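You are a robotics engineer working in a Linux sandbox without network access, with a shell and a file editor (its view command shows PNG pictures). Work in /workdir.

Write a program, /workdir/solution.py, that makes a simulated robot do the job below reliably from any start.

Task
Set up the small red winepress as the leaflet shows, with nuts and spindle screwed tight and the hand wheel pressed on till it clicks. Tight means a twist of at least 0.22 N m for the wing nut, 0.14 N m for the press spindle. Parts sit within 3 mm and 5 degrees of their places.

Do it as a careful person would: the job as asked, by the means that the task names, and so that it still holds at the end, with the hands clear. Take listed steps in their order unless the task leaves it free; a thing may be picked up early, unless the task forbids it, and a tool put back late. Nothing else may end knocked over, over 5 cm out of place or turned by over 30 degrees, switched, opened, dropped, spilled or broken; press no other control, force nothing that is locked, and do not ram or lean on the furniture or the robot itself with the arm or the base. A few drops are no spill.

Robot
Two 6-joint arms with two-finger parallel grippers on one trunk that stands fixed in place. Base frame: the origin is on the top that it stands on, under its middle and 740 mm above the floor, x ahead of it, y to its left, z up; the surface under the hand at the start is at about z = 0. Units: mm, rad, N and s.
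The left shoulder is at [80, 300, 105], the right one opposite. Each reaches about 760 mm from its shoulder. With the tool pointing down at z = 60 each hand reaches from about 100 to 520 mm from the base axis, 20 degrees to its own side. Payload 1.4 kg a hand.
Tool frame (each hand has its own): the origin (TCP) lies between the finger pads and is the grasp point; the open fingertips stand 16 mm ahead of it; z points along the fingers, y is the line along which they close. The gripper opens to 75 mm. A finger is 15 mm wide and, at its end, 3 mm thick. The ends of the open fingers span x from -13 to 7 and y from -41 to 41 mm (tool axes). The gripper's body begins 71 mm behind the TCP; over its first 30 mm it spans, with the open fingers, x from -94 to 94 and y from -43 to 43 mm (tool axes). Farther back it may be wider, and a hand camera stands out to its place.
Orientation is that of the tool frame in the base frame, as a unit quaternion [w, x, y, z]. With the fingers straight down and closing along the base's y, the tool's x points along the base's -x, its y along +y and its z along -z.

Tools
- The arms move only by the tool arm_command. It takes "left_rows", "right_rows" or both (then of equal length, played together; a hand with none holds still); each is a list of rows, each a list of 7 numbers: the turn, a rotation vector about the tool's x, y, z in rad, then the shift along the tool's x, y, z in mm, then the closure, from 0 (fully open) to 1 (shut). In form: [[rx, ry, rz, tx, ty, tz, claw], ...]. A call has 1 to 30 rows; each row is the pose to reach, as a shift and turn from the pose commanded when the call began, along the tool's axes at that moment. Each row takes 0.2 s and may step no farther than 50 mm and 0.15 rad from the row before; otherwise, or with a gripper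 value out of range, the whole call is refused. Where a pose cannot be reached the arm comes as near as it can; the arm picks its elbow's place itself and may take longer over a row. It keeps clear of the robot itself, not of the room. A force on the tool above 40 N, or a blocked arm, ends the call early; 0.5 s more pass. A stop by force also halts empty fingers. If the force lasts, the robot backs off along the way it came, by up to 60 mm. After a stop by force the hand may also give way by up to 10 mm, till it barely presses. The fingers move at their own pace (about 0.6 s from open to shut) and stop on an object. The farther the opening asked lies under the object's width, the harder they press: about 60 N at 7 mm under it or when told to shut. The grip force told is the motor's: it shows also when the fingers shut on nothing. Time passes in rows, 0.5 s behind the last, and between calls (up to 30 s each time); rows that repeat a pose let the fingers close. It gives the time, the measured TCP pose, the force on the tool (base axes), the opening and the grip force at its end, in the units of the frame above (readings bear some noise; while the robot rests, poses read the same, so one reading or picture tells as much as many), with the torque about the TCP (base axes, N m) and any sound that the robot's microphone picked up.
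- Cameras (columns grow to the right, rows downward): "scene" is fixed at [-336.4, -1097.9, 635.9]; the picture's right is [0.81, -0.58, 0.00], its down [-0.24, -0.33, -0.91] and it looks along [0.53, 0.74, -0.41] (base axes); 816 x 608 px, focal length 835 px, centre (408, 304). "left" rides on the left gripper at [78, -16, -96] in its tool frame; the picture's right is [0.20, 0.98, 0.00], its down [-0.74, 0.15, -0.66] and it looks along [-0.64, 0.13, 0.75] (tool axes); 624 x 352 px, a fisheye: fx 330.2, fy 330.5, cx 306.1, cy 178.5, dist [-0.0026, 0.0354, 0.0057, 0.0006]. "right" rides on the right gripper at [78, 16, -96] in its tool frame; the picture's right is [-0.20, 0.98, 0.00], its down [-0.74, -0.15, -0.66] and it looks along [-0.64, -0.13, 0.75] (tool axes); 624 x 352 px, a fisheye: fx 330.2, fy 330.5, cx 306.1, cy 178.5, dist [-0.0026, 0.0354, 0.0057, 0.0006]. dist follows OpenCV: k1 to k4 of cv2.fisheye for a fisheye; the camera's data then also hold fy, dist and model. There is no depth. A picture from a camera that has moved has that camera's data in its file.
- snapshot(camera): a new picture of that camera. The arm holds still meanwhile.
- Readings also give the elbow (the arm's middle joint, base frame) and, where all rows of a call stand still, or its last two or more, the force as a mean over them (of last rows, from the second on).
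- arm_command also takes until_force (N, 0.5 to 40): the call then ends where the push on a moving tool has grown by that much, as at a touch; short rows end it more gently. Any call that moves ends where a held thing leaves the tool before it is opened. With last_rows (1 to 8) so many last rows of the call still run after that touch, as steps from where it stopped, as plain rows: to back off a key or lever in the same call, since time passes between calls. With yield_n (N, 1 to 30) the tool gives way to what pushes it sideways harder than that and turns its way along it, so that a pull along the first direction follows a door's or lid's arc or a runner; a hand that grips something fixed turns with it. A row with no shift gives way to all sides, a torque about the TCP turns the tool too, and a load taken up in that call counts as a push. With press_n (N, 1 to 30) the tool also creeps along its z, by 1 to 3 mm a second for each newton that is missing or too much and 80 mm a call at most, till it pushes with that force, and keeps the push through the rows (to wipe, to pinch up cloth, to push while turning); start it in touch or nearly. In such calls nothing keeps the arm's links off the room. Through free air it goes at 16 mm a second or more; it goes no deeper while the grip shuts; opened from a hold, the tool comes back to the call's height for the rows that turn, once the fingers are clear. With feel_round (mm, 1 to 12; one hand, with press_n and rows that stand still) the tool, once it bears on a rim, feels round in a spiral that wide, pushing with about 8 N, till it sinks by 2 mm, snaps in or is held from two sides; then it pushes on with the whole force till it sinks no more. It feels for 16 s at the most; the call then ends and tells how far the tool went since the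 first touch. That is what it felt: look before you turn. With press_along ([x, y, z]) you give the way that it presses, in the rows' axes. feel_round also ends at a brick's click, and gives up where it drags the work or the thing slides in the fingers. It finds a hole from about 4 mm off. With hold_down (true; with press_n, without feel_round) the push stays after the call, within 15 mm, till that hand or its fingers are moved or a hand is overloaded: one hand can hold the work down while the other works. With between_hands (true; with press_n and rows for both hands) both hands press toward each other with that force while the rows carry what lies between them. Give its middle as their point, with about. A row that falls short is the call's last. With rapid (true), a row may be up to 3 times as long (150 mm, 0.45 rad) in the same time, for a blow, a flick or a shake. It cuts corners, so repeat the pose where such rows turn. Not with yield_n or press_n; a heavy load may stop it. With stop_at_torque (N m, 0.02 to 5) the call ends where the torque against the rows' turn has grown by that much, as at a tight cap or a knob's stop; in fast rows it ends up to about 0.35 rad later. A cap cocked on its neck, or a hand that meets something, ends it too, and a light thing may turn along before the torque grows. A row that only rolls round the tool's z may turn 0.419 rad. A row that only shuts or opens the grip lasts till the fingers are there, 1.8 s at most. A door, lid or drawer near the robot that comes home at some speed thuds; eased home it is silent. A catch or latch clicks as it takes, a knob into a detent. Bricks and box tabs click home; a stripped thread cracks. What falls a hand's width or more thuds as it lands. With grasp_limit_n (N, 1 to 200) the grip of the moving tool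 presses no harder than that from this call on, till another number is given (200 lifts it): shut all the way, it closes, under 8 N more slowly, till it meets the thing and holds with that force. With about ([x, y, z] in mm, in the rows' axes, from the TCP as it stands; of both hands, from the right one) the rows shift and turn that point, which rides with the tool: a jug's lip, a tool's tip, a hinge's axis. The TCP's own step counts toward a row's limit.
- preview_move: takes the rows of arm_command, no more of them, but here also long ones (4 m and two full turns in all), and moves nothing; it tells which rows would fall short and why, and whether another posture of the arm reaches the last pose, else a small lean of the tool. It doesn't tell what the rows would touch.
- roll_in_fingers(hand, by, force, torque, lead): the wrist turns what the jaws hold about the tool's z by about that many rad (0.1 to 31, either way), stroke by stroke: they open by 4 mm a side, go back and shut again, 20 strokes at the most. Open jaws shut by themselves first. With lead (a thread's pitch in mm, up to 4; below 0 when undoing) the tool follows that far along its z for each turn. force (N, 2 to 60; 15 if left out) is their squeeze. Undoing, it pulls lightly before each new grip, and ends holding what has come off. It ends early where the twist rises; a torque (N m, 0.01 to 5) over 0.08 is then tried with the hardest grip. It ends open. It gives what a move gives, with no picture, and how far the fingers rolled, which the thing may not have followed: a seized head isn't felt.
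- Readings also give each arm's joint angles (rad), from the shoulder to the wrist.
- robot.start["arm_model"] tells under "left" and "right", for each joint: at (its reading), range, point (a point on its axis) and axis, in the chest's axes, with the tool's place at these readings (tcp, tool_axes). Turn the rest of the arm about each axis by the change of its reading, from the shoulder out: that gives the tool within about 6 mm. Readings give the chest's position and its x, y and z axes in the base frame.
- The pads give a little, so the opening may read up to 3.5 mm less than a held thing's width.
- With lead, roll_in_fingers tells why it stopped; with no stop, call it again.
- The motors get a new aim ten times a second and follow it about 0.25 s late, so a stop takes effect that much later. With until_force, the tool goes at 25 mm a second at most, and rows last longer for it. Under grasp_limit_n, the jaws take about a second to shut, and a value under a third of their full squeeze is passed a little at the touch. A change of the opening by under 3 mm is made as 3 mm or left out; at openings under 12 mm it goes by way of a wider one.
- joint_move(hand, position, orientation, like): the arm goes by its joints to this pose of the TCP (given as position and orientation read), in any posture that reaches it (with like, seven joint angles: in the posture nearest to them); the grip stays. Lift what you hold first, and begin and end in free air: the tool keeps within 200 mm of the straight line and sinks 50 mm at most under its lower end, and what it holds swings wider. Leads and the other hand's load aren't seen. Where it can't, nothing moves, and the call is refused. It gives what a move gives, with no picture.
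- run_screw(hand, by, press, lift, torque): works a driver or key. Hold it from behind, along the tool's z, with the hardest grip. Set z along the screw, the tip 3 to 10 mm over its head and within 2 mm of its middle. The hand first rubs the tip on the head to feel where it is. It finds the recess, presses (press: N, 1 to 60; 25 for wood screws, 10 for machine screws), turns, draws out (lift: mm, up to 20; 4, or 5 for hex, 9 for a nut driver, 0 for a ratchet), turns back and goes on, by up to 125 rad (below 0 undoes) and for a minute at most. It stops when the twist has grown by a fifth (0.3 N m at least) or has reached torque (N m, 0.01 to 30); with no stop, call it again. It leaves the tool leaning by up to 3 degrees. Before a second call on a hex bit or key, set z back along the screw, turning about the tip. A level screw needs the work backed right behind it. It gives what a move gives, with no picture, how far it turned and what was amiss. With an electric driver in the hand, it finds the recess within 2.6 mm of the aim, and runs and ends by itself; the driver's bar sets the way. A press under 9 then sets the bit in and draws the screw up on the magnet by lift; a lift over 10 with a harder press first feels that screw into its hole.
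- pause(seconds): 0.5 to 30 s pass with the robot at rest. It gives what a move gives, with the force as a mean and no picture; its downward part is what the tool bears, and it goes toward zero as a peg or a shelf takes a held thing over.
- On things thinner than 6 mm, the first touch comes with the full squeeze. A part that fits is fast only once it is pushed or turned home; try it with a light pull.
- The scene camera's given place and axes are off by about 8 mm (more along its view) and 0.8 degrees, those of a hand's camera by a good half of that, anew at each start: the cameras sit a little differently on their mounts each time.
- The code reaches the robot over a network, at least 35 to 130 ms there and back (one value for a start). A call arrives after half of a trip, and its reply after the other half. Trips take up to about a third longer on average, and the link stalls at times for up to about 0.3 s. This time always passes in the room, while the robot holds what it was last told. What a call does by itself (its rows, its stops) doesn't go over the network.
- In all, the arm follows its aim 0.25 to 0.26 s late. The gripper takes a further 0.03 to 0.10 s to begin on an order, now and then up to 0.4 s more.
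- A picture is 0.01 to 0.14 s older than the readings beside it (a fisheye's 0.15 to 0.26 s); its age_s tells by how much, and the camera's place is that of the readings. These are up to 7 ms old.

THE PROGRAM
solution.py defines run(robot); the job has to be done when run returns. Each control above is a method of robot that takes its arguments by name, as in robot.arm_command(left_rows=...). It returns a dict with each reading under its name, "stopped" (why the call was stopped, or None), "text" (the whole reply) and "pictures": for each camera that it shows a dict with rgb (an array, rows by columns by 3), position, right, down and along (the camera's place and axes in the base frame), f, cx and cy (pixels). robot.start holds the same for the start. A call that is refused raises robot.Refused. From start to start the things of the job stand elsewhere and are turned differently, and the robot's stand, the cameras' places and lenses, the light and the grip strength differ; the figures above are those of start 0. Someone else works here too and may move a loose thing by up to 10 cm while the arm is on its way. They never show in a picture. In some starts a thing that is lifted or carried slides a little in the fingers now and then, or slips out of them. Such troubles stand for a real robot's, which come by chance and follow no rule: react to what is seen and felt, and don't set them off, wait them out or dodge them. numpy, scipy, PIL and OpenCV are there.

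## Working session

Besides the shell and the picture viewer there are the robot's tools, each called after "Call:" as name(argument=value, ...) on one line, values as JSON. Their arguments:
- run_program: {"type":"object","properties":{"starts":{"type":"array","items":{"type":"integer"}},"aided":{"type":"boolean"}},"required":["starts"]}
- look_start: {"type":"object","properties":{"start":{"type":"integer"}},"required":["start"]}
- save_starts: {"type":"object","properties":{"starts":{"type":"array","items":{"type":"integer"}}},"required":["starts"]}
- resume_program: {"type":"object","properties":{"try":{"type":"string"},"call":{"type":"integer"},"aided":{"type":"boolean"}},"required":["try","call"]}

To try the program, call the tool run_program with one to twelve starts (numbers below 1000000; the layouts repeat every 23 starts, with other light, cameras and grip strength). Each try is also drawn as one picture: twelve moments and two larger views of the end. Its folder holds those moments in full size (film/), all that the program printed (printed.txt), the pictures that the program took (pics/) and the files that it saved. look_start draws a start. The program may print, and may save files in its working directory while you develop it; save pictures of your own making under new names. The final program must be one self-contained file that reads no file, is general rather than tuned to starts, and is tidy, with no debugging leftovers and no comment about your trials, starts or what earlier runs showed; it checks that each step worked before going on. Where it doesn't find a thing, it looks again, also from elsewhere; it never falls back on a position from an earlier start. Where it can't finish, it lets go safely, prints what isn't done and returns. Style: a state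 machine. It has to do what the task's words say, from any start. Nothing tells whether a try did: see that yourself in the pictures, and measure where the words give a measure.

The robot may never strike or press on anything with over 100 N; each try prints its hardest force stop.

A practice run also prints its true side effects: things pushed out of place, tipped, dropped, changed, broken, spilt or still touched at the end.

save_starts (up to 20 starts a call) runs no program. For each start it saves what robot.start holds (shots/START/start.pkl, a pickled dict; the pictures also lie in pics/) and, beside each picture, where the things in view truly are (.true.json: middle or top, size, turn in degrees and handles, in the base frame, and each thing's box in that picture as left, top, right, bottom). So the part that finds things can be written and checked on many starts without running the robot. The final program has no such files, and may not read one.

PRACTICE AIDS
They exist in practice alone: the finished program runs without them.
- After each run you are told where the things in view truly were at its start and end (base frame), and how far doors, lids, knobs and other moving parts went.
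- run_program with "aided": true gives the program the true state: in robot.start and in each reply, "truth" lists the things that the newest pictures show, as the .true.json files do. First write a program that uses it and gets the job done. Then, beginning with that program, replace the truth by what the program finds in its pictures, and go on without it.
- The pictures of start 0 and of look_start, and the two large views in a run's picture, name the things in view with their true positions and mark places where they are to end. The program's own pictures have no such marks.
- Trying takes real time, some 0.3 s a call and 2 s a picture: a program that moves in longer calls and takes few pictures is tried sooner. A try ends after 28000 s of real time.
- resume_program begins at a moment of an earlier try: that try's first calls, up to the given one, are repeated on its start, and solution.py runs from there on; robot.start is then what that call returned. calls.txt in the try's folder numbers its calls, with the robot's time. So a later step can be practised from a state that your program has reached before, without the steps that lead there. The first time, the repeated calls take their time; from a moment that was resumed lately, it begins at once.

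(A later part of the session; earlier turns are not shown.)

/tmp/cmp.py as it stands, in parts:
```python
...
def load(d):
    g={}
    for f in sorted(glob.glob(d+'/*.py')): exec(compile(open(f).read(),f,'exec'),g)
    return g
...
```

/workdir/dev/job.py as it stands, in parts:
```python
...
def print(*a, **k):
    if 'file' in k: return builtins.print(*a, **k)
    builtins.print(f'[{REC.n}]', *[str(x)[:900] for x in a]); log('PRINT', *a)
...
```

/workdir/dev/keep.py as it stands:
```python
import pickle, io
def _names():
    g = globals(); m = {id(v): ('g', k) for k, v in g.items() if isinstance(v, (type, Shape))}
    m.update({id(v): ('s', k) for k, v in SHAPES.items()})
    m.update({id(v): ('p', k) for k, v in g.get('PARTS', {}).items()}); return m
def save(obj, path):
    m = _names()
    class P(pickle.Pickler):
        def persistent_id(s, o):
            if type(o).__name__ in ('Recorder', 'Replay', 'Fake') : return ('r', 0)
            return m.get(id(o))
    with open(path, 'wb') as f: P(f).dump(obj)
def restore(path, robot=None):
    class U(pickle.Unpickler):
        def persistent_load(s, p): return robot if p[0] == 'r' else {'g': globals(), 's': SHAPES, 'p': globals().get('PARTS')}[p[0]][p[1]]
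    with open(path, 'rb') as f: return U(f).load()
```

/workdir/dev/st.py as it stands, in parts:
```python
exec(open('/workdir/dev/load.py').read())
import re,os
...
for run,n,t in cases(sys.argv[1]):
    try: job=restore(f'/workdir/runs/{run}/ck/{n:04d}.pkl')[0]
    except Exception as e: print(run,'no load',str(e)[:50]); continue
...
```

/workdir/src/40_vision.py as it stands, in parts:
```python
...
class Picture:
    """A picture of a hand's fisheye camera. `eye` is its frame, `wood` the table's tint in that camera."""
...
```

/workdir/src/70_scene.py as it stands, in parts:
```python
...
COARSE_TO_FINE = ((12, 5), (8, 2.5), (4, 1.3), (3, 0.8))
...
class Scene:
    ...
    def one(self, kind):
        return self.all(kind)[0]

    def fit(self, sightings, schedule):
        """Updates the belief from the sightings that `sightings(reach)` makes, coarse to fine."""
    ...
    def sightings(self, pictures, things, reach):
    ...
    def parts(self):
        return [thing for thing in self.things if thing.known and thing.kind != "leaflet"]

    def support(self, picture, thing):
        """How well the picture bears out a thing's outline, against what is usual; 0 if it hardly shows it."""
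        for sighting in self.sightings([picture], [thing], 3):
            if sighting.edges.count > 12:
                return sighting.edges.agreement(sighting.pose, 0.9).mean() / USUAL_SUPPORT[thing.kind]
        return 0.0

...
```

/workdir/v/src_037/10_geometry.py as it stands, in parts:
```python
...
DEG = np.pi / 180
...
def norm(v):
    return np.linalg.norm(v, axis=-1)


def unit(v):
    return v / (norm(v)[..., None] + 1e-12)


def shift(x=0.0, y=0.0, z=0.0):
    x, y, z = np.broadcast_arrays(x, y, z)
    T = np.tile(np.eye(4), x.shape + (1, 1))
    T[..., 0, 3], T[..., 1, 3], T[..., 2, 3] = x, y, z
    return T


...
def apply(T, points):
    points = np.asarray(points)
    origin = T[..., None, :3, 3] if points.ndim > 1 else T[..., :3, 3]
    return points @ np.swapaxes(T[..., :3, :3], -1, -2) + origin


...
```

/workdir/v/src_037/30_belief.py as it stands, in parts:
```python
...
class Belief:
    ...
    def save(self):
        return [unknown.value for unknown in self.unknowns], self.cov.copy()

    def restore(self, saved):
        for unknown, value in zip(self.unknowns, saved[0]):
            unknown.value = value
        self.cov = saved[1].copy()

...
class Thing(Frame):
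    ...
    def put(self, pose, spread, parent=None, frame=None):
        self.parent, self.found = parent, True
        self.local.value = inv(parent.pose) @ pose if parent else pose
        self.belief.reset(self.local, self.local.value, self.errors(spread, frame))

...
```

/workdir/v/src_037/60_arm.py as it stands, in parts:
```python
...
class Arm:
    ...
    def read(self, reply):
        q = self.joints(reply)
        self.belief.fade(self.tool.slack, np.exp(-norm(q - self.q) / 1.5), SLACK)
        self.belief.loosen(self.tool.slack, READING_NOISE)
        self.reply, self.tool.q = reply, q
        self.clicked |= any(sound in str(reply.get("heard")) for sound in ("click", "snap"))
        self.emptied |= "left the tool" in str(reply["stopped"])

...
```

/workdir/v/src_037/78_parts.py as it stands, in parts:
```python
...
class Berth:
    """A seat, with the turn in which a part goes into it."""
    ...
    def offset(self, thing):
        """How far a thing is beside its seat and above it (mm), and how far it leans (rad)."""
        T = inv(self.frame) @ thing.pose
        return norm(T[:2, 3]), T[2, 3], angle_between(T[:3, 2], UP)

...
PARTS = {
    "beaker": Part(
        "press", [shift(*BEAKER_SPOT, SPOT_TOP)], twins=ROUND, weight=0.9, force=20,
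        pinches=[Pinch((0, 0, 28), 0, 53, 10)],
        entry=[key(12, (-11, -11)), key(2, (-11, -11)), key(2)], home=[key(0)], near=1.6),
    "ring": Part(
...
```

```bash
cd /workdir && cat src/60_arm.py | sed -n 60,213p && sed -n 1,140p src/40_vision.py
```

```text
    def terms(self, q, direction):
        load = gravity_torque(q)
        factors = np.stack([direction, direction * np.abs(load), np.ones_like(q), load], -2)
        lift = -give(links(q, 0), self.load_at)
        return np.concatenate([factors[..., k, None, :] * np.eye(6) for k in range(4)] + [lift[..., None]], -1)

    def lead(self, q, direction):
        return self.terms(q, direction + 0 * q) @ np.r_[self.model.value, self.weight.value]

    def learn(self, q, direction, lead, spread):
        weight = np.diag(np.ones(6) / spread ** 2)
        surprise = np.clip(lead - self.lead(q, direction), -5 * spread, 5 * spread)
        self.belief.loosen(self.model, np.repeat([0.01, 0, 0.04, 0], 6) * DEG)
        self.belief.update([[(self.terms(q, direction), weight, weight @ surprise)]])

    def forget(self):
        self.belief.reset(self.model, USUAL_LEAD, LEAD_SPREAD)

    def expect_load(self, weight, point=ORIGIN):
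        self.belief.reset(self.weight, np.array([weight]), [0.2 * weight])
        self.load_at = point


class Arm:
    def __init__(self, robot, belief, hand):
        self.robot, self.belief, self.hand = robot, belief, hand
        self.side = 1 if hand == "left" else -1
        base = Frame(belief, None, belief.add(np.eye(4), [8, 8, 8, 0.03, 0.03, 0.03]))
        flex, flex_spread = np.array([[0, 0.7, 0.95, 7, 13, 13], [0.1, 0.4, 0.4, 2, 3, 4]]) / 1000
        errors = belief.add(np.r_[np.zeros(6), flex], np.r_[np.full(6, 0.035), flex_spread])
        self.tool = Tool(base, self.side, errors, belief.add(np.zeros(6), SLACK), self.joints(robot.start))
        self.eye = Frame(belief, self.tool, belief.add(MOUNTS[self.side], [3, 3, 5, 0.006, 0.006, 0.006]))
        self.friction, self.wood = Friction(), np.zeros(3)
        self.reply, self.held, self.claw = robot.start, None, 0.0
        self.clicked = self.emptied = False
        self.forget_aim()

    q = property(lambda self: self.tool.q)
    pose = property(lambda self: self.tool.pose)
    opening = property(lambda self: self.reply[self.hand + "_opening"])
    twist = property(lambda self: self.reply[self.hand + "_ft_torque"][2])
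    base = property(lambda self: np.array([60.0, 300.0 * self.side, 0.0]))

    def balls(self):
        """Balls (x, y, z, radius) that cover the arm as it stands; the last three cover its hand."""
        frames = self.tool.frames(self.q)
        return np.concatenate([np.c_[apply(frames[link], balls[:, :3]), balls[:, 3]]
                               for link, balls in ARM_BALLS.items()])

    def joints(self, reply):
        q = np.array(reply[self.hand + "_joint angles"], float)[[0, 1, 3, 4, 5, 6]]
        return (q - [0, 0, 0, 0, np.pi / 2, 0]) * [-self.side, 1, 1, 1, -self.side, -self.side]

    def read(self, reply):
        q = self.joints(reply)
        self.belief.fade(self.tool.slack, np.exp(-norm(q - self.q) / 1.5), SLACK)
        self.belief.loosen(self.tool.slack, READING_NOISE)
        self.reply, self.tool.q = reply, q
        self.clicked |= any(sound in str(reply.get("heard")) for sound in ("click", "snap"))
        self.emptied |= "left the tool" in str(reply["stopped"])

    def forget_aim(self):
        """Rows count from the commanded pose; after a stop that is only known roughly."""
        self.aim, self.aim_known, self.direction = self.q, False, np.zeros(6)

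    def fix_aim(self):
        """In free air, a joint move makes the commanded pose known again."""
        if self.aim_known:
            return
        aim = within_limits(self.aim, 0.02)
        pose = forward(aim, self.side)
        x, y, z, w = Rotation.from_matrix(pose[:3, :3]).as_quat().tolist()
        try:
            self.read(self.robot.joint_move(hand=self.hand, position=pose[:3, 3].tolist(), orientation=[w, x, y, z]))
            self.aim, self.aim_known = aim, True
        except self.robot.Refused:
            pass

    def send(self, aims, **options):
        """Plays joint aims as rows, split where a step or a call would be too long."""
        aims = np.r_[[self.aim], within_limits(aims, 0.005)]
        poses = forward(aims, self.side)
        steps = six_vector(inv(poses[:-1]) @ poses[1:])
        parts = np.maximum(norm(steps[:, :3]) / 46, norm(steps[:, 3:]) / 0.14).astype(int) + 1
        aims = np.concatenate([np.linspace(a, b, n + 1)[1:] for a, b, n in zip(aims, aims[1:], parts)])
        for chunk in np.array_split(aims, -(-len(aims) // 30)):
            steps = six_vector(inv(forward(self.aim, self.side)) @ forward(chunk, self.side))
            rows = np.c_[steps[:, 3:], steps[:, :3], np.full(len(steps), self.claw)].tolist()
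            try:
                reply = self.robot.arm_command(**{self.hand + "_rows": rows}, **options)
            except self.robot.Refused as refusal:
                raise Trouble(f"a move of the {self.hand} arm was refused: {refusal}")
            self.read(reply)
            self.aim = chunk[-1]
            if reply["stopped"] or any("out of reach" in key for key in reply):
                self.forget_aim()
                raise Trouble(f"the {self.hand} arm stopped short: {reply['stopped'] or 'out of reach'}")

    def lead_for(self, rows):
        """The aims that take the joints along the rows against their friction."""
        directions, last = [], self.q
        for q in rows:
            self.direction = np.clip(self.direction + (q - last) / (0.08 * DEG), -1, 1)
            directions.append(self.direction)
            last = q
        return rows + self.friction.lead(rows, np.array(directions))

    def bear(self, rows, point, forces, swings=0.0):
        """Follows rows while a point of the tool presses down with the given forces.

        Meanwhile all joints swing to and fro, which keeps them from sticking and rocks the tool about that point.
        """
        frames = self.tool.frames(rows[-1])
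        swing = SWINGS[norm(SWINGS @ jacobian(frames, apply(frames[-1], point))[:, :3]).argmin()]
        beats = swings * (-1) ** (np.arange(len(rows)) // 2)
        self.direction = np.zeros(6)
        bends = forces[:, None] * give(self.tool.frames(rows), point)
        self.send(rows + self.friction.lead(rows, self.direction) + bends + np.outer(beats, swing))

    def arrive(self, q, leeway, spread):
        """Learns from the lag at the end of a move in free air, unless the tool is more than `leeway` off."""
        if norm((self.tool.pose_at(within_limits(q, 0.01)) - self.pose)[:3, 3]) > leeway + 9 * (not self.aim_known):
            self.friction.forget()
            raise Trouble(f"the {self.hand} arm is held back")
        self.friction.learn(self.q, self.direction, self.aim - self.q, spread)

    def settle(self, q, point, swing):
        """In free air, a swing that dies down leaves the joints nearer to their aims than a plain move does."""
        self.bear(np.tile(q, (18, 1)), point, np.zeros(18), np.r_[np.linspace(swing, 0.2, 17), 0])
        self.arrive(q, 10, 0.17 * DEG)

    def follow(self, path, speed=32, free=True):
        """Runs along a joint path, through free air or in touch with something."""
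        rows = paced(np.r_[[self.q], path], speed)
        self.send(self.lead_for(np.r_[rows, rows[-1:]]))
        if free:
            self.arrive(rows[-1], 17, np.where(np.abs(self.direction) > 0.99, 0.25, 0.7) * DEG)

    def straight(self, pose, start=None):
        """The joint path on which the tool goes straight to a pose."""
        return self.tool.joints_for(between(self.pose if start is None else start, pose, np.linspace(0, 1, 13)[1:]))

    def relax(self):
        """Takes the strain off the joints, so that the tool stays where it is and pushes nothing."""
        self.direction = np.zeros(6)
        self.send(np.linspace(self.aim, self.q + self.friction.lead(self.q, self.direction), 3)[1:])

    def grip(self, opening, force=200):
        self.claw = float(np.clip(1 - opening / FULL_OPENING, 0, 1))
        self.send(np.tile(self.aim, (2, 1)), grasp_limit_n=force)

    def snapshot(self, eye=None):
        data = self.robot.snapshot(camera=self.hand)["pictures"][self.hand]
        return Picture(data, eye or self.eye, self.opening, self.wood)
# ---------------------------------------------------------------------------
# Pictures: projection, edges and features
# ---------------------------------------------------------------------------

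NUDGE = np.array([0.05] * 3 + [2e-4] * 3)
NUDGES = motion(np.diag(NUDGE))
EDGE_BIAS = 0.5
OPPONENT_COLOURS = np.float32([[0.33, 0.8, 0.3], [0.33, -0.8, 0.3], [0.33, 0, -0.6]])


def hidden(points, triangles, slack=1.0):
    """Which points lie behind a triangle, as seen from the origin."""
    if not len(triangles) or not len(points):
        return np.zeros(len(points), bool)
    sides = np.cross(triangles, np.roll(triangles, -1, 1))
    volume = (sides[:, 0] * triangles[:, 2]).sum(1)
    sides, volume = np.float32(sides[volume < 0]), np.float32(volume[volume < 0])
    rays = np.float32(points * (1 - slack / norm(points))[:, None])
    a, b, c = (rays @ sides[:, k].T for k in range(3))
    return ((np.maximum(np.maximum(a, b), c) <= 0) & (a + b + c < volume)).any(1)


def cone(middle, radius):
    """Half the angle under which a ball is seen from the origin."""
    return np.arcsin(np.minimum(1, radius / norm(middle)))


def sample(image, uv, how=cv2.INTER_LINEAR):
    return cv2.remap(image, np.float32(uv), None, how, borderMode=cv2.BORDER_REPLICATE)


def colour_gradients(rgb):
    """The gradients of three opponent colours, and how large noise makes them."""
    colours = cv2.GaussianBlur(np.float32(rgb), (0, 0), 0.6) @ OPPONENT_COLOURS
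    gx, gy = cv2.Sobel(colours, -1, 1, 0) / 8, cv2.Sobel(colours, -1, 0, 1) / 8
    return gx, gy, 0.7 + 0.012 * cv2.blur(colours[..., 0], (9, 9))


def edge_maps(gx, gy, noise):
    """For eight directions of the normal: how surely an edge runs through each pixel."""
    xx, xy, yy = (np.einsum("ijk,ijk->ij", a, b) / noise ** 2 for a, b in ((gx, gx), (gx, gy), (gy, gy)))
    maps = []
    for angle in np.arange(8) * np.pi / 8:
        c, s = float(np.cos(angle)), float(np.sin(angle))
        across = np.abs(c * c * xx + 2 * c * s * xy + s * s * yy)
        edge = np.maximum(0, np.sqrt(across) - 2 * np.sqrt(np.abs(xx + yy - across))) ** 2
        maps.append(edge / (edge + 6))
    return maps


def tints(rgb):
    """Redness, yellowness and brightness, on a log scale."""
    return np.log(np.float32(rgb) + 20) @ np.float32([[1, 0, 0], [-1, 1, 1], [0, -1, 0]])


def normal_index(tangent):
    return np.rint(heading(tangent) * 8 / np.pi + 4).astype(int) % 8


class Picture:
    """A picture of a hand's fisheye camera. `eye` is its frame, `wood` the table's tint in that camera."""

    def __init__(self, data, eye, opening, wood):
        self.rgb, self.eye, self.opening, self.wood = data["rgb"], eye, opening, wood
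        self.focal = np.array([data["f"], data["fy"]])
        self.centre = np.array([data["cx"], data["cy"]])
        self.lens = np.r_[np.asarray(data["dist"], float)[::-1], 1]
        self.size = np.array(self.rgb.shape[1::-1])
        self.gx, self.gy, self.noise = colour_gradients(self.rgb)
        self.unblotted, self.screens = np.ones(self.noise.shape, np.uint8), []
        self.place_gripper()

    def place_gripper(self):
        self.gripper = apply(inv(self.eye.local.value), gripper_triangles(self.opening))

    def project(self, points):
        r = np.hypot(points[..., 0], points[..., 1]) + 1e-9
        angle = np.arctan2(r, points[..., 2])
        scale = angle * np.polyval(self.lens, angle ** 2) / r
        return points[..., :2] * scale[..., None] * self.focal + self.centre

    def rays(self, uv):
        xy = (uv - self.centre) / self.focal
        angle = r = norm(xy)[..., None] + 1e-9
        for _ in range(8):
            angle = r / np.polyval(self.lens, angle ** 2)
        return np.concatenate([xy / r * np.sin(angle), np.cos(angle)], -1)

    def inside(self, uv, border=3):
        return ((uv > border) & (uv < self.size - 1 - border)).all(-1)

    def shows(self, points, screens):
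        """Which points, given in the camera's frame, are in the picture and behind none of the screens."""
        shown = self.inside(self.project(points))
        for triangles in screens:
            shown[shown] = ~hidden(points[shown], triangles)
        return shown

    def screens_for(self, middle, radius):
        """The triangles that may hide a ball; `screens` lists the middle, radius and triangles of things."""
        return [self.gripper] + [triangles for centre, size, triangles in self.screens
                                 if angle_between(middle, centre) < cone(middle, radius) + cone(centre, size)]

    def blot(self, outlines, centres, radii):
        """Takes some outlines and balls out of the picture's edges."""
        for edges in outlines:
            along = edges.across[:, ::-1] * [2.5, -2.5]
            dashes = np.int32(8 * np.stack([edges.uv - along, edges.uv + along], 1))
            cv2.polylines(self.unblotted, dashes, False, 0, 4, shift=3)
        for (u, v), size in zip(self.project(centres), self.focal[0] * cone(centres, radii)):
            cv2.circle(self.unblotted, (int(u), int(v)), int(size), 0, -1)
        self.gx, self.gy = self.gx * self.unblotted[..., None], self.gy * self.unblotted[..., None]

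    def tints_at(self, points):
        return tints(sample(self.rgb, self.project(points)[None])[0]) if len(points) else np.zeros((0, 3))

    def against_wood(self, tint):
        """A tint less the wood's, free of the camera's colour cast and saturation."""
        return (tint - self.wood) / [self.wood[1] + self.wood[0], self.wood[1] + self.wood[0], 1]

    def covered(self, triangles):
        """An image that is 1 where some triangles are in the way and 0 elsewhere."""
        mask = np.zeros(self.rgb.shape[:2], np.float32)
        corners = triangles[(triangles[..., 2] > 1).all(1)]
        along = np.linspace(0, 1, 6)[:, None]
        rims = corners[:, :, None] * (1 - along) + np.roll(corners, -1, 1)[:, :, None] * along
        for rim in self.project(rims).reshape(len(corners), 18, 2):
            cv2.fillPoly(mask, [np.int32(np.rint(rim))], 1)
        return mask

    def open_pixels(self):
        """An image that is 0 on the gripper and at the border, and 1 elsewhere."""
        return cv2.erode(1 - self.covered(self.gripper), np.ones((7, 7)), borderValue=0)

    def pixels(self, uv):
        """The rows and columns that are nearest to some places."""
        return tuple((uv[..., k] + 0.5).clip(0, self.size[k] - 1).astype(int) for k in (1, 0))

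    def features(self):
        """Rays and descriptors of SIFT features off the gripper."""
```

```bash
cd /workdir && cat dev/job.py && cat dev/rec.py && ls runs | tail -25 && cat runs/040_start207/printed.txt
```

```text
# dev tail: logs, checkpoints, resume
import glob, traceback, json
CFG = json.load(open(os.environ.get('CFG', '/workdir/dev/cfg.json'))); json.dump(CFG, open('cfg.json', 'w'))
LAB = CFG.get('lab', {}).get(str(START))
def _wrap(cls, name, after):
    f = getattr(cls, name)
    def g(s, *a, **k):
        r = f(s, *a, **k); after(s, r, *a, **k); return r
    setattr(cls, name, g)
def _rel(b, t): return fmt(inv(b.frame) @ t.pose @ inv(b.turned))
def _F(arm): return np.array(arm.reply[arm.hand + '_force'])
_wrap(Hand, 'line_up', lambda s, r, b, p: log('  lined', _rel(b, s.arm.held), 'want', fmt(p[:6]), 'F', _F(s.arm)))
_wrap(Hand, 'guide', lambda s, r, b, a, k: log('  guided', _rel(b, s.arm.held), 'want', fmt(k[-1][:6]), 'F', _F(s.arm), 'open', s.arm.opening))
_wrap(Hand, 'try_seat', lambda s, r, b, st, aim, al: log('  try_seat', r, aim[:2]))
_wrap(Hand, 'take', lambda s, r, t, tw, h: log('  took', r, s.arm.hand, 'open', s.arm.opening, 'w', h.width, 'pitch', round(h.pitch / DEG), 'grip', s.arm.reply[s.arm.hand + '_grip_force']))
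_wrap(Hand, 'let_go', lambda s, r, p: log('  let go'))
def _turned(s, r, angles, **k):
    log(f'   turn rows {len(angles)} got {(s.held_at-s.bearing)/DEG:.0f} twist {s.arm.twist:.2f} open {s.arm.opening:.1f} z {s.thing.pose[2,3]:.1f}', 'F', _F(s.arm), 'drift', (s.arm.pose - s.screwed(s.held_at - s.bearing) @ s.held[0])[:3, 3])
_wrap(Screwing, 'turn_through', _turned)
_wrap(Screwing, 'take_hold', lambda s, r: log(f'  stroke {s.strokes} grip {s.grip} at {(s.held_at-s.low)/DEG:.0f} open {s.arm.opening:.1f} twist {s.arm.twist:.2f}', truth(s.thing.kind, s.thing.middle)))
_read = Arm.read
KEYS = set()
def _read2(s, r):
    _read(s, r)
    new = set(r) - KEYS; KEYS.update(r)
    odd = [k for k in r if not k.startswith(('left_', 'right_', 'chest', 'left joints', 'right joints')) and k not in ('t', 'text', 'stopped', 'pictures', 'truth', 'stops so far')]
    if odd: log('   reply', {k: r[k] for k in odd})
Arm.read = _read2
def _now(job): return max(a.reply['t'] for a in job.scene.arms)
import builtins
def print(*a, **k):
    if 'file' in k: return builtins.print(*a, **k)
    builtins.print(f'[{REC.n}]', *[str(x)[:900] for x in a]); log('PRINT', *a)
def dev_run(job, state):
    global JOB
    t0 = time.time(); JOB = job
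    for kind in job.todo if LAB else ():
        if kind not in CFG['labs'][LAB]: job.todo[kind] = []
    if LAB: job.todo['stave'] = job.todo['stave'][:CFG.get('labstaves', 8)]
    while state is not State.DONE:
        if state is State.CHOOSE or state is State.CLICK or (state is State.GRIP_THREAD and job.screwing is None):
            os.makedirs('ck', exist_ok=True); save((job, state, REC.n, REC.last), f'ck/{REC.n:04d}.pkl')
            if job.kind in CFG.get('stop_after', []) and not job.todo[job.kind]: state = State.FINISH
        if state not in (State.GRIP_THREAD, State.RUN_DOWN):
            log(state.name, job.kind, f't {_now(job):.0f} real {time.time()-t0:.0f} cpu {time.process_time():.0f}')
        was = state
        state = job.step(state)
        if was is State.CHOOSE and state is State.FETCH:
            p = job.plan; log(f' plan {job.kind} {p.hand.arm.hand} cost {p.cost:.1f} w {p.hold.width} pitch {p.hold.pitch/DEG:.0f} spot {p.spot is not None} seat', fmt(job.seat), 'pinch z', round(p.hold.pinch[2, 3]), 'to tilt', p.spot is not None and round(angle_between(p.spot[:3, 2], UP) / DEG))
        if was is State.CHECK and job.thing and job.berth:
            log('  sits', _rel(job.berth, job.thing), truth(job.kind, job.thing.middle))
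        if LAB:
            if state in (State.GRIP_THREAD, State.CLICK): state = State.ADVANCE
            if state is State.REVIEW: state = State.FINISH
            if job.setbacks > CFG.get('patience', 99) and was is not State.FINISH and state is not State.DONE:
                print('GAVE UP', job.kind)
                try:
                    job.finish()
                except Trouble as e: print('finish', e)
                if job.kind in ('ring', 'yoke', 'spindle') or any(a.held for a in job.scene.arms): state = State.DONE
                else: job.thing.seated = True; state = State.ADVANCE; job.setbacks = 0
        if time.time() - t0 > CFG.get('real', 1e9) and state is State.CHOOSE: state = State.FINISH
        if job.setbacks > CFG.get('patience', 99) and state is not State.DONE and was is not State.FINISH: state = State.FINISH
    print('left', [k for k, v in job.todo.items() if v])
    print(f'calls {REC.n} t {_now(job):.0f} real {time.time()-t0:.0f} cpu {time.process_time():.0f} rss {__import__("resource").getrusage(0).ru_maxrss//1000}')
def _mark(r): return (r.get('t'), str(r.get('left_joint angles')), str(r.get('right_joint angles')))
_put = Recorder.put
def _put2(s, name, k, r):
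    _put(s, name, k, r)
    if isinstance(r, dict): s.last = _mark(r)
Recorder.put = _put2
def run(robot):
    robot = Recorder(robot)
    try:
        if robot.start.get('t', 1) > 0.5:
            job, state, robot.n, _ = restore('/workdir/runs/' + CFG['resume'][str(START)], robot)
            for a in job.scene.arms: a.robot = robot
        else: job, state = Job(robot), State.SURVEY
        dev_run(job, state)
    except Exception:
        print('CRASH', traceback.format_exc()[-500:])
# drops on purpose, to practise the recovery
DROPS = [tuple(d) for d in CFG.get('drops', {}).get(str(START), [])]; COUNT = {}
if LAB:
    _r = np.random.default_rng(START)
    DROPS += [(k, n, int(_r.integers(4, 9))) for k, ns in CFG['labs'][LAB].items() for n in ns]
_insert = Hand.insert
def _insert2(s, berth):
    arm = s.arm; kind = arm.held.kind; COUNT[kind] = COUNT.get(kind, 0) + 1
    d = [d for d in DROPS if d[0] == kind and d[1] == COUNT[kind]]
    if not d: return _insert(s, berth)
    robot = arm.robot
    class Dropper:
        Refused = robot.Refused
        def __getattr__(_, n): return getattr(robot, n)
        def arm_command(_, **k):
            rows = k[arm.hand + '_rows']
            if len(rows) < 11: return robot.arm_command(**k)
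            rows = rows[:min(d[0][2], len(rows) - 5) + 1]
            for r in rows[-2:]: r[6] = 0.0
            arm.robot = robot; arm.read(robot.arm_command(**{arm.hand + '_rows': rows}, grasp_limit_n=200)); arm.forget_aim(); arm.emptied = True
            JOB.setbacks = 0; s.tried = []
            raise Trouble('dropped on purpose')
    arm.robot = Dropper()
    try: _insert(s, berth)
    finally: arm.robot = robot
Hand.insert = _insert2
def loose_truth(sc, thing):
    out = []
    for tr in REC.truths[::-1]:
        for t in tr:
            if thing.kind == t['name'].split()[-1] and not any(o.known and o.kind == thing.kind and norm(o.middle - t['centre']) < 28 for o in sc.things) and not any(norm(np.array(t['centre']) - u[0]) < 3 for u in out): out.append((t['centre'], t['tilt']))
    return out
_leads = Scene.leads
def _leads2(s, thing, pictures, area):
    t0 = time.process_time(); os.makedirs('ld', exist_ok=True)
    save((s, s.things.index(thing), [area], [(p.rgb, p.eye.pose, p.eye.local.value, p.opening, p.wood, p.focal, p.centre, p.lens) for p in pictures], list(REC.truths)), f'ld/{REC.n:04d}.pkl')
    L = _leads(s, thing, pictures, area)
    log(f' leads {thing.kind} pics {len(pictures)} cpu {time.process_time()-t0:.0f} true', loose_truth(s, thing), '|', ' | '.join(f'{"free" if g.free else "flat"} q{g.quality:.2f} {g.middle.round()} t{angle_between(g.pose[:3, 2], UP)/DEG:.0f}' for g in L[:3]))
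    if len(pictures) in range(1, 6):
        ims = []
        for p in pictures:
            im = _crop(p.rgb, 312, 176, 624, 352, 1, gain=1.25)
            for g, c in zip(L[:2], ((0, 255, 0), (255, 0, 255))):
                for e in g.outlines([p], 1):
                    for u, v in e.uv: cv2.rectangle(im, (int(u + .5), int(v + .5)), (int(u + .5), int(v + .5)), c, -1)
            ims.append(im)
        ims += [ims[0] * 0] * (len(ims) % 2)
        cv2.imwrite(f'ld/{REC.n:04d}.jpg', np.vstack([np.hstack(ims[i:i + 2]) for i in range(0, len(ims), 2)]), [cv2.IMWRITE_JPEG_QUALITY, 92])
    return L
Scene.leads = _leads2
_wrap(Scene, 'accept', lambda s, r, t, g: s.searching and log(' accepted', t.kind, t.middle, 'z axis', t.pose[:3, 2]))
import pickle, time, os, sys
np.set_printoptions(precision=2, suppress=True, linewidth=200)
class Recorder:
    def __init__(s, robot):
        s.r = robot; s.start = robot.start; s.Refused = robot.Refused; s.n = 0; s.truths = []; globals()['REC'] = s; s.f = open('log.pkl', 'wb'); s.put('start', {}, robot.start); s.wait = 0
    def put(s, name, k, r):
        if isinstance(r, dict) and r.get('pictures'):
            r = {**r, 'pictures': {c: {**p, 'rgb': cv2.imencode('.png', p['rgb'], [cv2.IMWRITE_PNG_COMPRESSION, 1])[1]} for c, p in r['pictures'].items()}}
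        pickle.dump((name, k, r), s.f); s.f.flush()
    def __getattr__(s, name):
        def call(**k):
            s.n += 1; t = time.time()
            try: r = getattr(s.r, name)(**k)
            except s.Refused as e:
                s.put(name, k, str(e)); print('REFUSED', name, e); raise
            s.wait += time.time() - t
            s.put(name, k, r)
            if r.get('truth'): s.truths = s.truths[-5:] + [r['truth']]
            if r.get('stopped'): print('STOPPED', s.n, name, r['stopped'])
            return r
        return call
037_start160
037_start162
037_start164
038_start180
038_start181
038_start182
038_start183
038_start184
038_start185
038_start186
038_start187
038_start188
038_start189
038_start190
038_start191
039_start180
040_start200
040_start201
040_start202
040_start203
040_start204
040_start205
040_start206
040_start207
040_start209
INSERT: the right arm stopped short: stopped in row 7 (right hand): the held thing left the tool; the commanded pose is now the measured one
The winepress is set up.
```

```bash
cd /workdir && export OMP_NUM_THREADS=1 OPENBLAS_NUM_THREADS=1 && cat > dev/st2.py <<'E'
exec(open('/workdir/dev/load.py').read())
kind=sys.argv[1]
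rows=[]
for run,n,t,cam,data in pickle.load(open(f'/tmp/st_{kind}.pkl','rb')):
    job=restore(f'/workdir/runs/{run}/ck/{n:04d}.pkl')[0]
    sc=job.scene; arm=next(a for a in sc.arms if a.hand==cam); th=sc.one(kind)
    b=Berth(sc.press,PARTS[kind].seats[0],np.eye(4))
    off=lambda: (th.pose[:3,3]-b.frame[:3,3])[:2]
    mid=lambda: (th.middle-apply(b.frame,th.shape.middle))[:2]
    pic=Picture(data,arm.eye,arm.opening,arm.wood)
    eye=arm.eye.pose[:3,3]
    near=[o for o in sc.parts() if o is th or norm(o.middle-eye)<200+o.shape.radius]
    res=[off(),mid()]; sup=[sc.support(pic,th)]; z0=b.offset(th)[1:]
    before=sc.belief.save()
    for start in (0,1):
        sc.belief.restore(before)
        flip=th.pose[2,2]<0
        pose=shift(*(mid()*start))@b.frame
        th.put(pose,[3,3,0.1,.001,.001,.1],sc.press)
        sc.fit(lambda reach: sc.sightings([pic],near,reach),COARSE_TO_FINE)
        res.append(off()); sup.append(sc.support(pic,th))
    d=unit(th.middle-eye)
    print(run,cam[0],'true',t,'|',*[str(r.round(1)) for r in res],'sup',np.round(sup,2),'z %.1f lean %.1f'%(z0[0],z0[1]/DEG),'view',d.round(1),flush=True)
    rows.append(np.r_[t,np.ravel(res),d])
rows=np.array(rows); np.save(f'/tmp/st2_{kind}.npy',rows)
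for i,name in enumerate(('origin','middle','upright from seat','upright from est')):
    e=rows[:,2+2*i:4+2*i]-rows[:,:2]
    print(name,'mean',e.mean(0),'rms',np.sqrt((e**2).mean(0)),'max',norm(e).max(),'p90',np.percentile(norm(e),90))
print('true mean',rows[:,:2].mean(0),'rms',np.sqrt((rows[:,:2]**2).mean(0)),np.sort(norm(rows[:,:2]))[-8:])
E
time python3 dev/st2.py beaker
```

```text
Traceback (most recent call last):
  File "/workdir/dev/st2.py", line 12, in <module>
    near=[o for o in sc.parts() if o is th or norm(o.middle-eye)<200+o.shape.radius]
                     ~~~~~~~~^^
  File "/workdir/src/70_scene.py", line 149, in parts
    return [thing for thing in self.things if thing.known and thing.kind != "leaflet"]
                                              ^^^^^^^^^^^
  File "/workdir/src/30_belief.py", line 139, in known
    return self.found and getattr(self.parent, "known", True)
           ^^^^^^^^^^
AttributeError: 'Thing' object has no attribute 'found'

real	0m1.356s
user	0m0.890s
sys	0m0.241s
```

```bash
cd /workdir && export OMP_NUM_THREADS=1 OPENBLAS_NUM_THREADS=1 && python3 - <<'E'
s=open('dev/st2.py').read()
s=s.replace("    sc=job.scene;","    for o in job.scene.things:\n        if 'found' not in o.__dict__: o.found=o.__dict__.get('known',True)\n    sc=job.scene;")
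open('dev/st2.py','w').write(s)
E
time python3 dev/st2.py beaker
```

```text
015_start0 r true [1. 1.] | [0.8 0.5] [1.1 0.6] [1.4 0.8] [1.4 0.8] sup [1.19 1.22 1.23] z 0.3 lean 0.6 view [ 0.5  0.4 -0.8]
015_start2 l true [0. 0.] | [-0.7  1.3] [-0.6  0.9] [-0.4  0.6] [-0.4  0.6] sup [1.   1.04 1.03] z -0.2 lean 1.2 view [-0.2 -0.5 -0.8]
015_start21 r true [0. 1.] | [-0.5  0.7] [-0.3  0.5] [0.1 0.6] [0.1 0.6] sup [1.09 1.13 1.13] z -0.8 lean 0.9 view [-0.2 -0.2 -0.9]
015_start6 r true [1. 1.] | [-0.7 -0.1] [-0.4  0.1] [0.3 0.7] [0.3 0.7] sup [1.17 1.2  1.2 ] z 0.8 lean 0.9 view [ 0.4  0.5 -0.8]
018_start0 r true [-1.  0.] | [-1.4  0.1] [-1.2  0. ] [-0.9  0. ] [-0.9  0. ] sup [1.2  1.24 1.24] z 0.2 lean 0.7 view [ 0.4  0.4 -0.8]
018_start1 l true [0. 0.] | [-0.3  0.3] [-0.3  0.3] [-0.4  0.4] [-0.4  0.4] sup [1.2  1.21 1.21] z 0.1 lean 0.0 view [ 0.6  0.2 -0.8]
018_start13 l true [ 0. -1.] | [0.5 0. ] [ 0.4 -0.2] [ 0.5 -0.4] [ 0.5 -0.4] sup [1.05 1.07 1.07] z -0.1 lean 0.6 view [-0.2 -0.4 -0.9]
018_start21 r true [1. 0.] | [ 0.6 -0.1] [ 0.8 -0.1] [ 1.  -0.1] [ 1.  -0.1] sup [1.2  1.21 1.21] z -0.4 lean 0.5 view [-0.2 -0.2 -0.9]
018_start3 r true [1. 0.] | [0.5 0.4] [0.4 0.5] [0.4 0.7] [0.4 0.7] sup [1.32 1.3  1.3 ] z -0.4 lean 0.4 view [-0.1  0.  -1. ]
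018_start5 r true [1. 1.] | [1.1 1.8] [0.9 1.3] [0.9 0.9] [0.9 0.9] sup [1.16 1.18 1.17] z -0.2 lean 1.5 view [-0.1 -0.2 -1. ]
018_start7 r true [2. 1.] | [0.9 0.5] [1.1 0.6] [1.5 0.9] [1.5 0.9] sup [1.26 1.27 1.27] z 0.4 lean 0.5 view [ 0.4  0.4 -0.8]
018_start9 r true [ 1. -1.] | [ 0.7 -0.8] [ 0.6 -0.8] [ 0.6 -0.9] [ 0.6 -0.9] sup [1.19 1.21 1.22] z -0.1 lean 0.1 view [ 0.2  0.5 -0.8]
019_start10 r true [-1.  2.] | [0.2 1. ] [0.2 1.1] [-0.3  1.3] [-0.3  1.3] sup [1.14 1.16 1.16] z 0.4 lean 0.2 view [-0.6  0.2 -0.8]
019_start11 r true [0. 1.] | [0.3 1.5] [0.2 1.4] [0.1 1.2] [0.1 1.2] sup [1.12 1.19 1.19] z -0.2 lean 0.5 view [-0.2 -0.2 -1. ]
019_start12 r true [0. 0.] | [-0.9 -0.6] [-0.7 -0.4] [-0.4  0.1] [-0.4  0.1] sup [1.21 1.25 1.24] z 0.6 lean 0.7 view [ 0.4  0.4 -0.8]
019_start14 l true [1. 2.] | [0.1 1.2] [0.2 1.2] [0.8 1.4] [0.8 1.4] sup [1.23 1.23 1.24] z 0.6 lean 0.3 view [ 0.6  0.2 -0.8]
019_start2 l true [0. 1.] | [-0.3  0.7] [-0.4  0.8] [-0.4  1. ] [-0.3  1. ] sup [1.17 1.16 1.17] z 0.3 lean 0.2 view [ 0.6  0.2 -0.8]
019_start4 r true [0. 1.] | [-0.1 -0.1] [0.  0.1] [0.2 0.6] [0.2 0.6] sup [1.07 1.08 1.08] z 0.6 lean 0.8 view [ 0.2  0.4 -0.9]
019_start6 r true [-1.  0.] | [-1.4 -0.3] [-1.1 -0.1] [-0.7  0.1] [-0.7  0.1] sup [1.03 1.06 1.06] z 0.1 lean 1.0 view [-0.1 -0.4 -0.9]
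019_start8 r true [1. 1.] | [0.  0.3] [0.3 0.4] [0.9 0.8] [0.9 0.8] sup [1.22 1.26 1.27] z 0.6 lean 0.8 view [ 0.4  0.4 -0.8]
021_start10 r true [0. 2.] | [-1.2  0.6] [-1.1  0.7] [-0.8  1.2] [-0.8  1.2] sup [1.2  1.19 1.18] z 0.6 lean 0.3 view [ 0.4  0.5 -0.8]
021_start12 r true [0. 0.] | [-0.5 -1. ] [-0.3 -0.8] [ 0.2 -0.3] [ 0.2 -0.3] sup [1.19 1.22 1.22] z 0.6 lean 0.8 view [ 0.4  0.4 -0.8]
021_start15 l true [1. 1.] | [-0.1  0.2] [-0.   0.2] [0.4 0.4] [0.4 0.4] sup [1.2  1.21 1.21] z 0.4 lean 0.3 view [ 0.6  0.2 -0.8]
021_start16 r true [0. 0.] | [-0.6  0.3] [-0.5  0.2] [-0.6  0. ] [-0.6  0. ] sup [1.17 1.2  1.2 ] z 0.1 lean 0.3 view [ 0.3 -0.5 -0.8]
021_start17 r true [1. 1.] | [0.5 0.5] [0.5 0.6] [0.6 0.6] [0.6 0.6] sup [1.29 1.29 1.29] z 0.1 lean 0.3 view [-0.1 -0.2 -1. ]
021_start2 l true [ 0. -1.] | [0.  0.6] [0.2 0.2] [ 0.2 -0.6] [ 0.2 -0.6] sup [1.02 1.07 1.06] z 0.5 lean 1.3 view [-0.2 -0.5 -0.8]
021_start4 r true [-1.  0.] | [-1.1 -0.1] [-1.1 -0.2] [-1.1 -0.3] [-1.1 -0.3] sup [1.26 1.29 1.29] z -0.2 lean 0.4 view [-0.1 -0.1 -1. ]
021_start5 r true [-1.  0.] | [-0.9  0.2] [-0.8  0.2] [-0.7  0.1] [-0.7  0.1] sup [1.19 1.18 1.19] z -0.3 lean 0.3 view [-0.1 -0.2 -1. ]
021_start8 r true [1. 2.] | [-0.4  1.2] [-0.2  1.3] [0.3 1.7] [0.3 1.7] sup [1.19 1.22 1.2 ] z 0.6 lean 0.7 view [ 0.4  0.4 -0.8]
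022_start10 r true [ 0. -2.] | [ 0.5 -1.6] [ 0.4 -1.6] [ 0.7 -1.8] [ 0.7 -1.9] sup [1.14 1.19 1.19] z -0.3 lean 0.1 view [-0.5  0.4 -0.8]
022_start11 r true [1. 1.] | [1.1 0.5] [1.1 0.5] [1.3 0.6] [1.3 0.6] sup [1.21 1.25 1.25] z -0.3 lean 0.2 view [-0.2 -0.2 -1. ]
022_start14 l true [0. 1.] | [-0.4  0.1] [-0.3  0.2] [0.  0.5] [0.  0.5] sup [1.2  1.21 1.2 ] z 0.3 lean 0.4 view [ 0.5  0.4 -0.8]
022_start18 r true [0. 0.] | [-0.4 -1.3] [-0.3 -1.1] [ 0.  -0.7] [ 0.  -0.7] sup [1.14 1.15 1.14] z 0.4 lean 0.7 view [ 0.4  0.4 -0.8]
022_start19 r true [1. 0.] | [0.4 0.2] [0.5 0.3] [0.5 0.4] [0.5 0.4] sup [1.19 1.14 1.14] z 0.5 lean 0.4 view [-0.1 -0.1 -1. ]
022_start20 r true [1. 1.] | [0.8 0.8] [0.8 0.8] [0.9 0.9] [0.9 0.9] sup [1.36 1.36 1.36] z 0.2 lean 0.2 view [-0.1  0.  -1. ]
022_start22 r true [1. 1.] | [-0.3  0.4] [-0.1  0.4] [0.6 0.9] [0.6 0.9] sup [1.21 1.2  1.2 ] z 0.9 lean 0.6 view [ 0.4  0.5 -0.8]
022_start5 r true [1. 0.] | [ 0.5 -0.1] [ 0.5 -0. ] [0.5 0. ] [0.5 0. ] sup [1.12 1.17 1.17] z -0.4 lean 0.3 view [-0.2 -0.2 -1. ]
022_start6 r true [0. 0.] | [-0.1 -0.4] [-0.  -0.4] [ 0.2 -0.1] [ 0.2 -0.1] sup [1.21 1.19 1.19] z 0.5 lean 0.1 view [ 0.4  0.5 -0.7]
025_start105 l true [ 1. -1.] | [ 0.6 -0.6] [ 0.6 -0.8] [ 0.7 -1. ] [ 0.7 -1. ] sup [1.1  1.12 1.11] z 0.2 lean 0.4 view [ 0.6  0.2 -0.8]
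025_start106 l true [0. 0.] | [-0.3  0.3] [-0.4  0.2] [-0.5  0.1] [-0.5  0.1] sup [1.15 1.19 1.21] z 0.1 lean 0.3 view [ 0.6  0.4 -0.7]
025_start113 r true [0. 0.] | [1.  0.4] [0.9 0.5] [1.  0.6] [1.  0.6] sup [1.29 1.3  1.29] z 0.3 lean 0.2 view [ 0.5  0.5 -0.7]
026_start116 l true [1. 0.] | [ 0.6 -0.2] [ 0.6 -0.1] [0.7 0. ] [ 0.7 -0. ] sup [1.11 1.11 1.11] z 0.0 lean 0.4 view [-0.3 -0.4 -0.9]
026_start119 l true [-1. -1.] | [-0.2 -0.9] [-0.3 -0.9] [-0.4 -1. ] [-0.4 -1. ] sup [1.17 1.19 1.17] z 0.1 lean 0.3 view [-0.2 -0.6 -0.8]
026_start122 r true [0. 1.] | [-1.   0.7] [-1.   0.7] [-0.7  1. ] [-0.7  1. ] sup [1.24 1.22 1.24] z 0.5 lean 0.1 view [ 0.5  0.4 -0.8]
026_start124 r true [1. 2.] | [0.3 1. ] [0.3 1. ] [0.5 1.5] [0.5 1.5] sup [1.18 1.16 1.17] z 0.7 lean 0.1 view [ 0.2  0.6 -0.8]
027_start125 r true [-1.  3.] | [-1.1  1.5] [-1.1  1.5] [-1.   2.1] [-1.   2.1] sup [1.3  1.26 1.26] z 0.6 lean 0.1 view [ 0.3  0.6 -0.7]
027_start126 r true [ 0. -1.] | [-0.5 -1. ] [-0.5 -1.1] [-0.5 -1.1] [-0.5 -1.1] sup [1.27 1.29 1.28] z -0.2 lean 0.3 view [-0.2 -0.2 -1. ]
027_start131 r true [1. 2.] | [1.1 0.7] [1.1 0.7] [1.3 1.1] [1.3 1.1] sup [1.2  1.17 1.18] z 0.9 lean 0.1 view [ 0.2  0.5 -0.8]
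027_start132 r true [-1.  1.] | [-1.3 -0.5] [-1.3  0. ] [-1.2  0.5] [-1.2  0.5] sup [1.29 1.23 1.23] z -0.0 lean 1.6 view [-0.1 -0.2 -1. ]
027_start133 r true [0. 1.] | [-0.3  0.4] [-0.2  0.3] [-0.1  0.5] [-0.1  0.5] sup [1.22 1.2  1.2 ] z 0.3 lean 0.2 view [ 0.4  0.4 -0.8]
027_start135 r true [-1.  0.] | [-0.8  0.4] [-1.   0.3] [-1.   0.2] [-1.   0.2] sup [1.31 1.29 1.29] z 0.5 lean 0.5 view [-0.1 -0.1 -1. ]
027_start137 r true [0. 1.] | [-0.7  0.6] [-0.7  0.5] [-0.4  0.8] [-0.4  0.8] sup [1.28 1.25 1.25] z 0.5 lean 0.1 view [ 0.5  0.4 -0.8]
027_start140 l true [0. 0.] | [0.1 0.7] [0.1 0.6] [-0.   0.3] [-0.   0.3] sup [1.13 1.11 1.13] z 0.4 lean 0.3 view [-0.2 -0.4 -0.9]
027_start143 r true [0. 1.] | [-0.6  0.3] [-0.4  0.4] [-0.2  0.5] [-0.2  0.5] sup [1.3  1.24 1.24] z -0.1 lean 0.7 view [-0.2 -0.2 -1. ]
027_start144 r true [3. 2.] | [1.5 0.5] [1.6 0.4] [2.2 1. ] [2.2 1. ] sup [1.24 1.22 1.22] z 0.8 lean 0.3 view [ 0.5  0.5 -0.7]
037_start160 r true [2. 0.] | [ 0.8 -0.5] [ 0.8 -0.4] [1.3 0. ] [1.3 0. ] sup [1.26 1.23 1.23] z 0.8 lean 0.1 view [ 0.5  0.5 -0.7]
037_start162 l true [-1. -1.] | [-0.7 -1. ] [-0.7 -0.8] [-0.7 -0.6] [-0.7 -0.6] sup [1.01 1.01 1.  ] z -0.1 lean 0.6 view [-0.3 -0.4 -0.9]
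037_start164 r true [1. 0.] | [ 1.4 -0.3] [ 1.3 -0.3] [ 1.3 -0. ] [ 1.3 -0. ] sup [1.24 1.22 1.23] z 0.4 lean 0.3 view [ 0.2  0.5 -0.9]
origin mean [-0.36 -0.29] rms [0.68 0.75] max 2.073387466437651 p90 1.562591813614242
middle mean [-0.31 -0.27] rms [0.61 0.66] max 2.122859609819165 p90 1.3612503369056446
upright from seat mean [-0.12 -0.13] rms [0.44 0.41] max 1.3347859894454446 p90 0.9116859846133761
upright from est mean [-0.12 -0.13] rms [0.44 0.41] max 1.3247149714801136 p90 0.9044126899928429
true mean [0.31 0.48] rms [0.91 1.08] [2.24 2.24 2.24 2.24 2.24 2.24 3.16 3.61]
real	0m30.083s
user	0m28.632s
sys	0m1.031s
```

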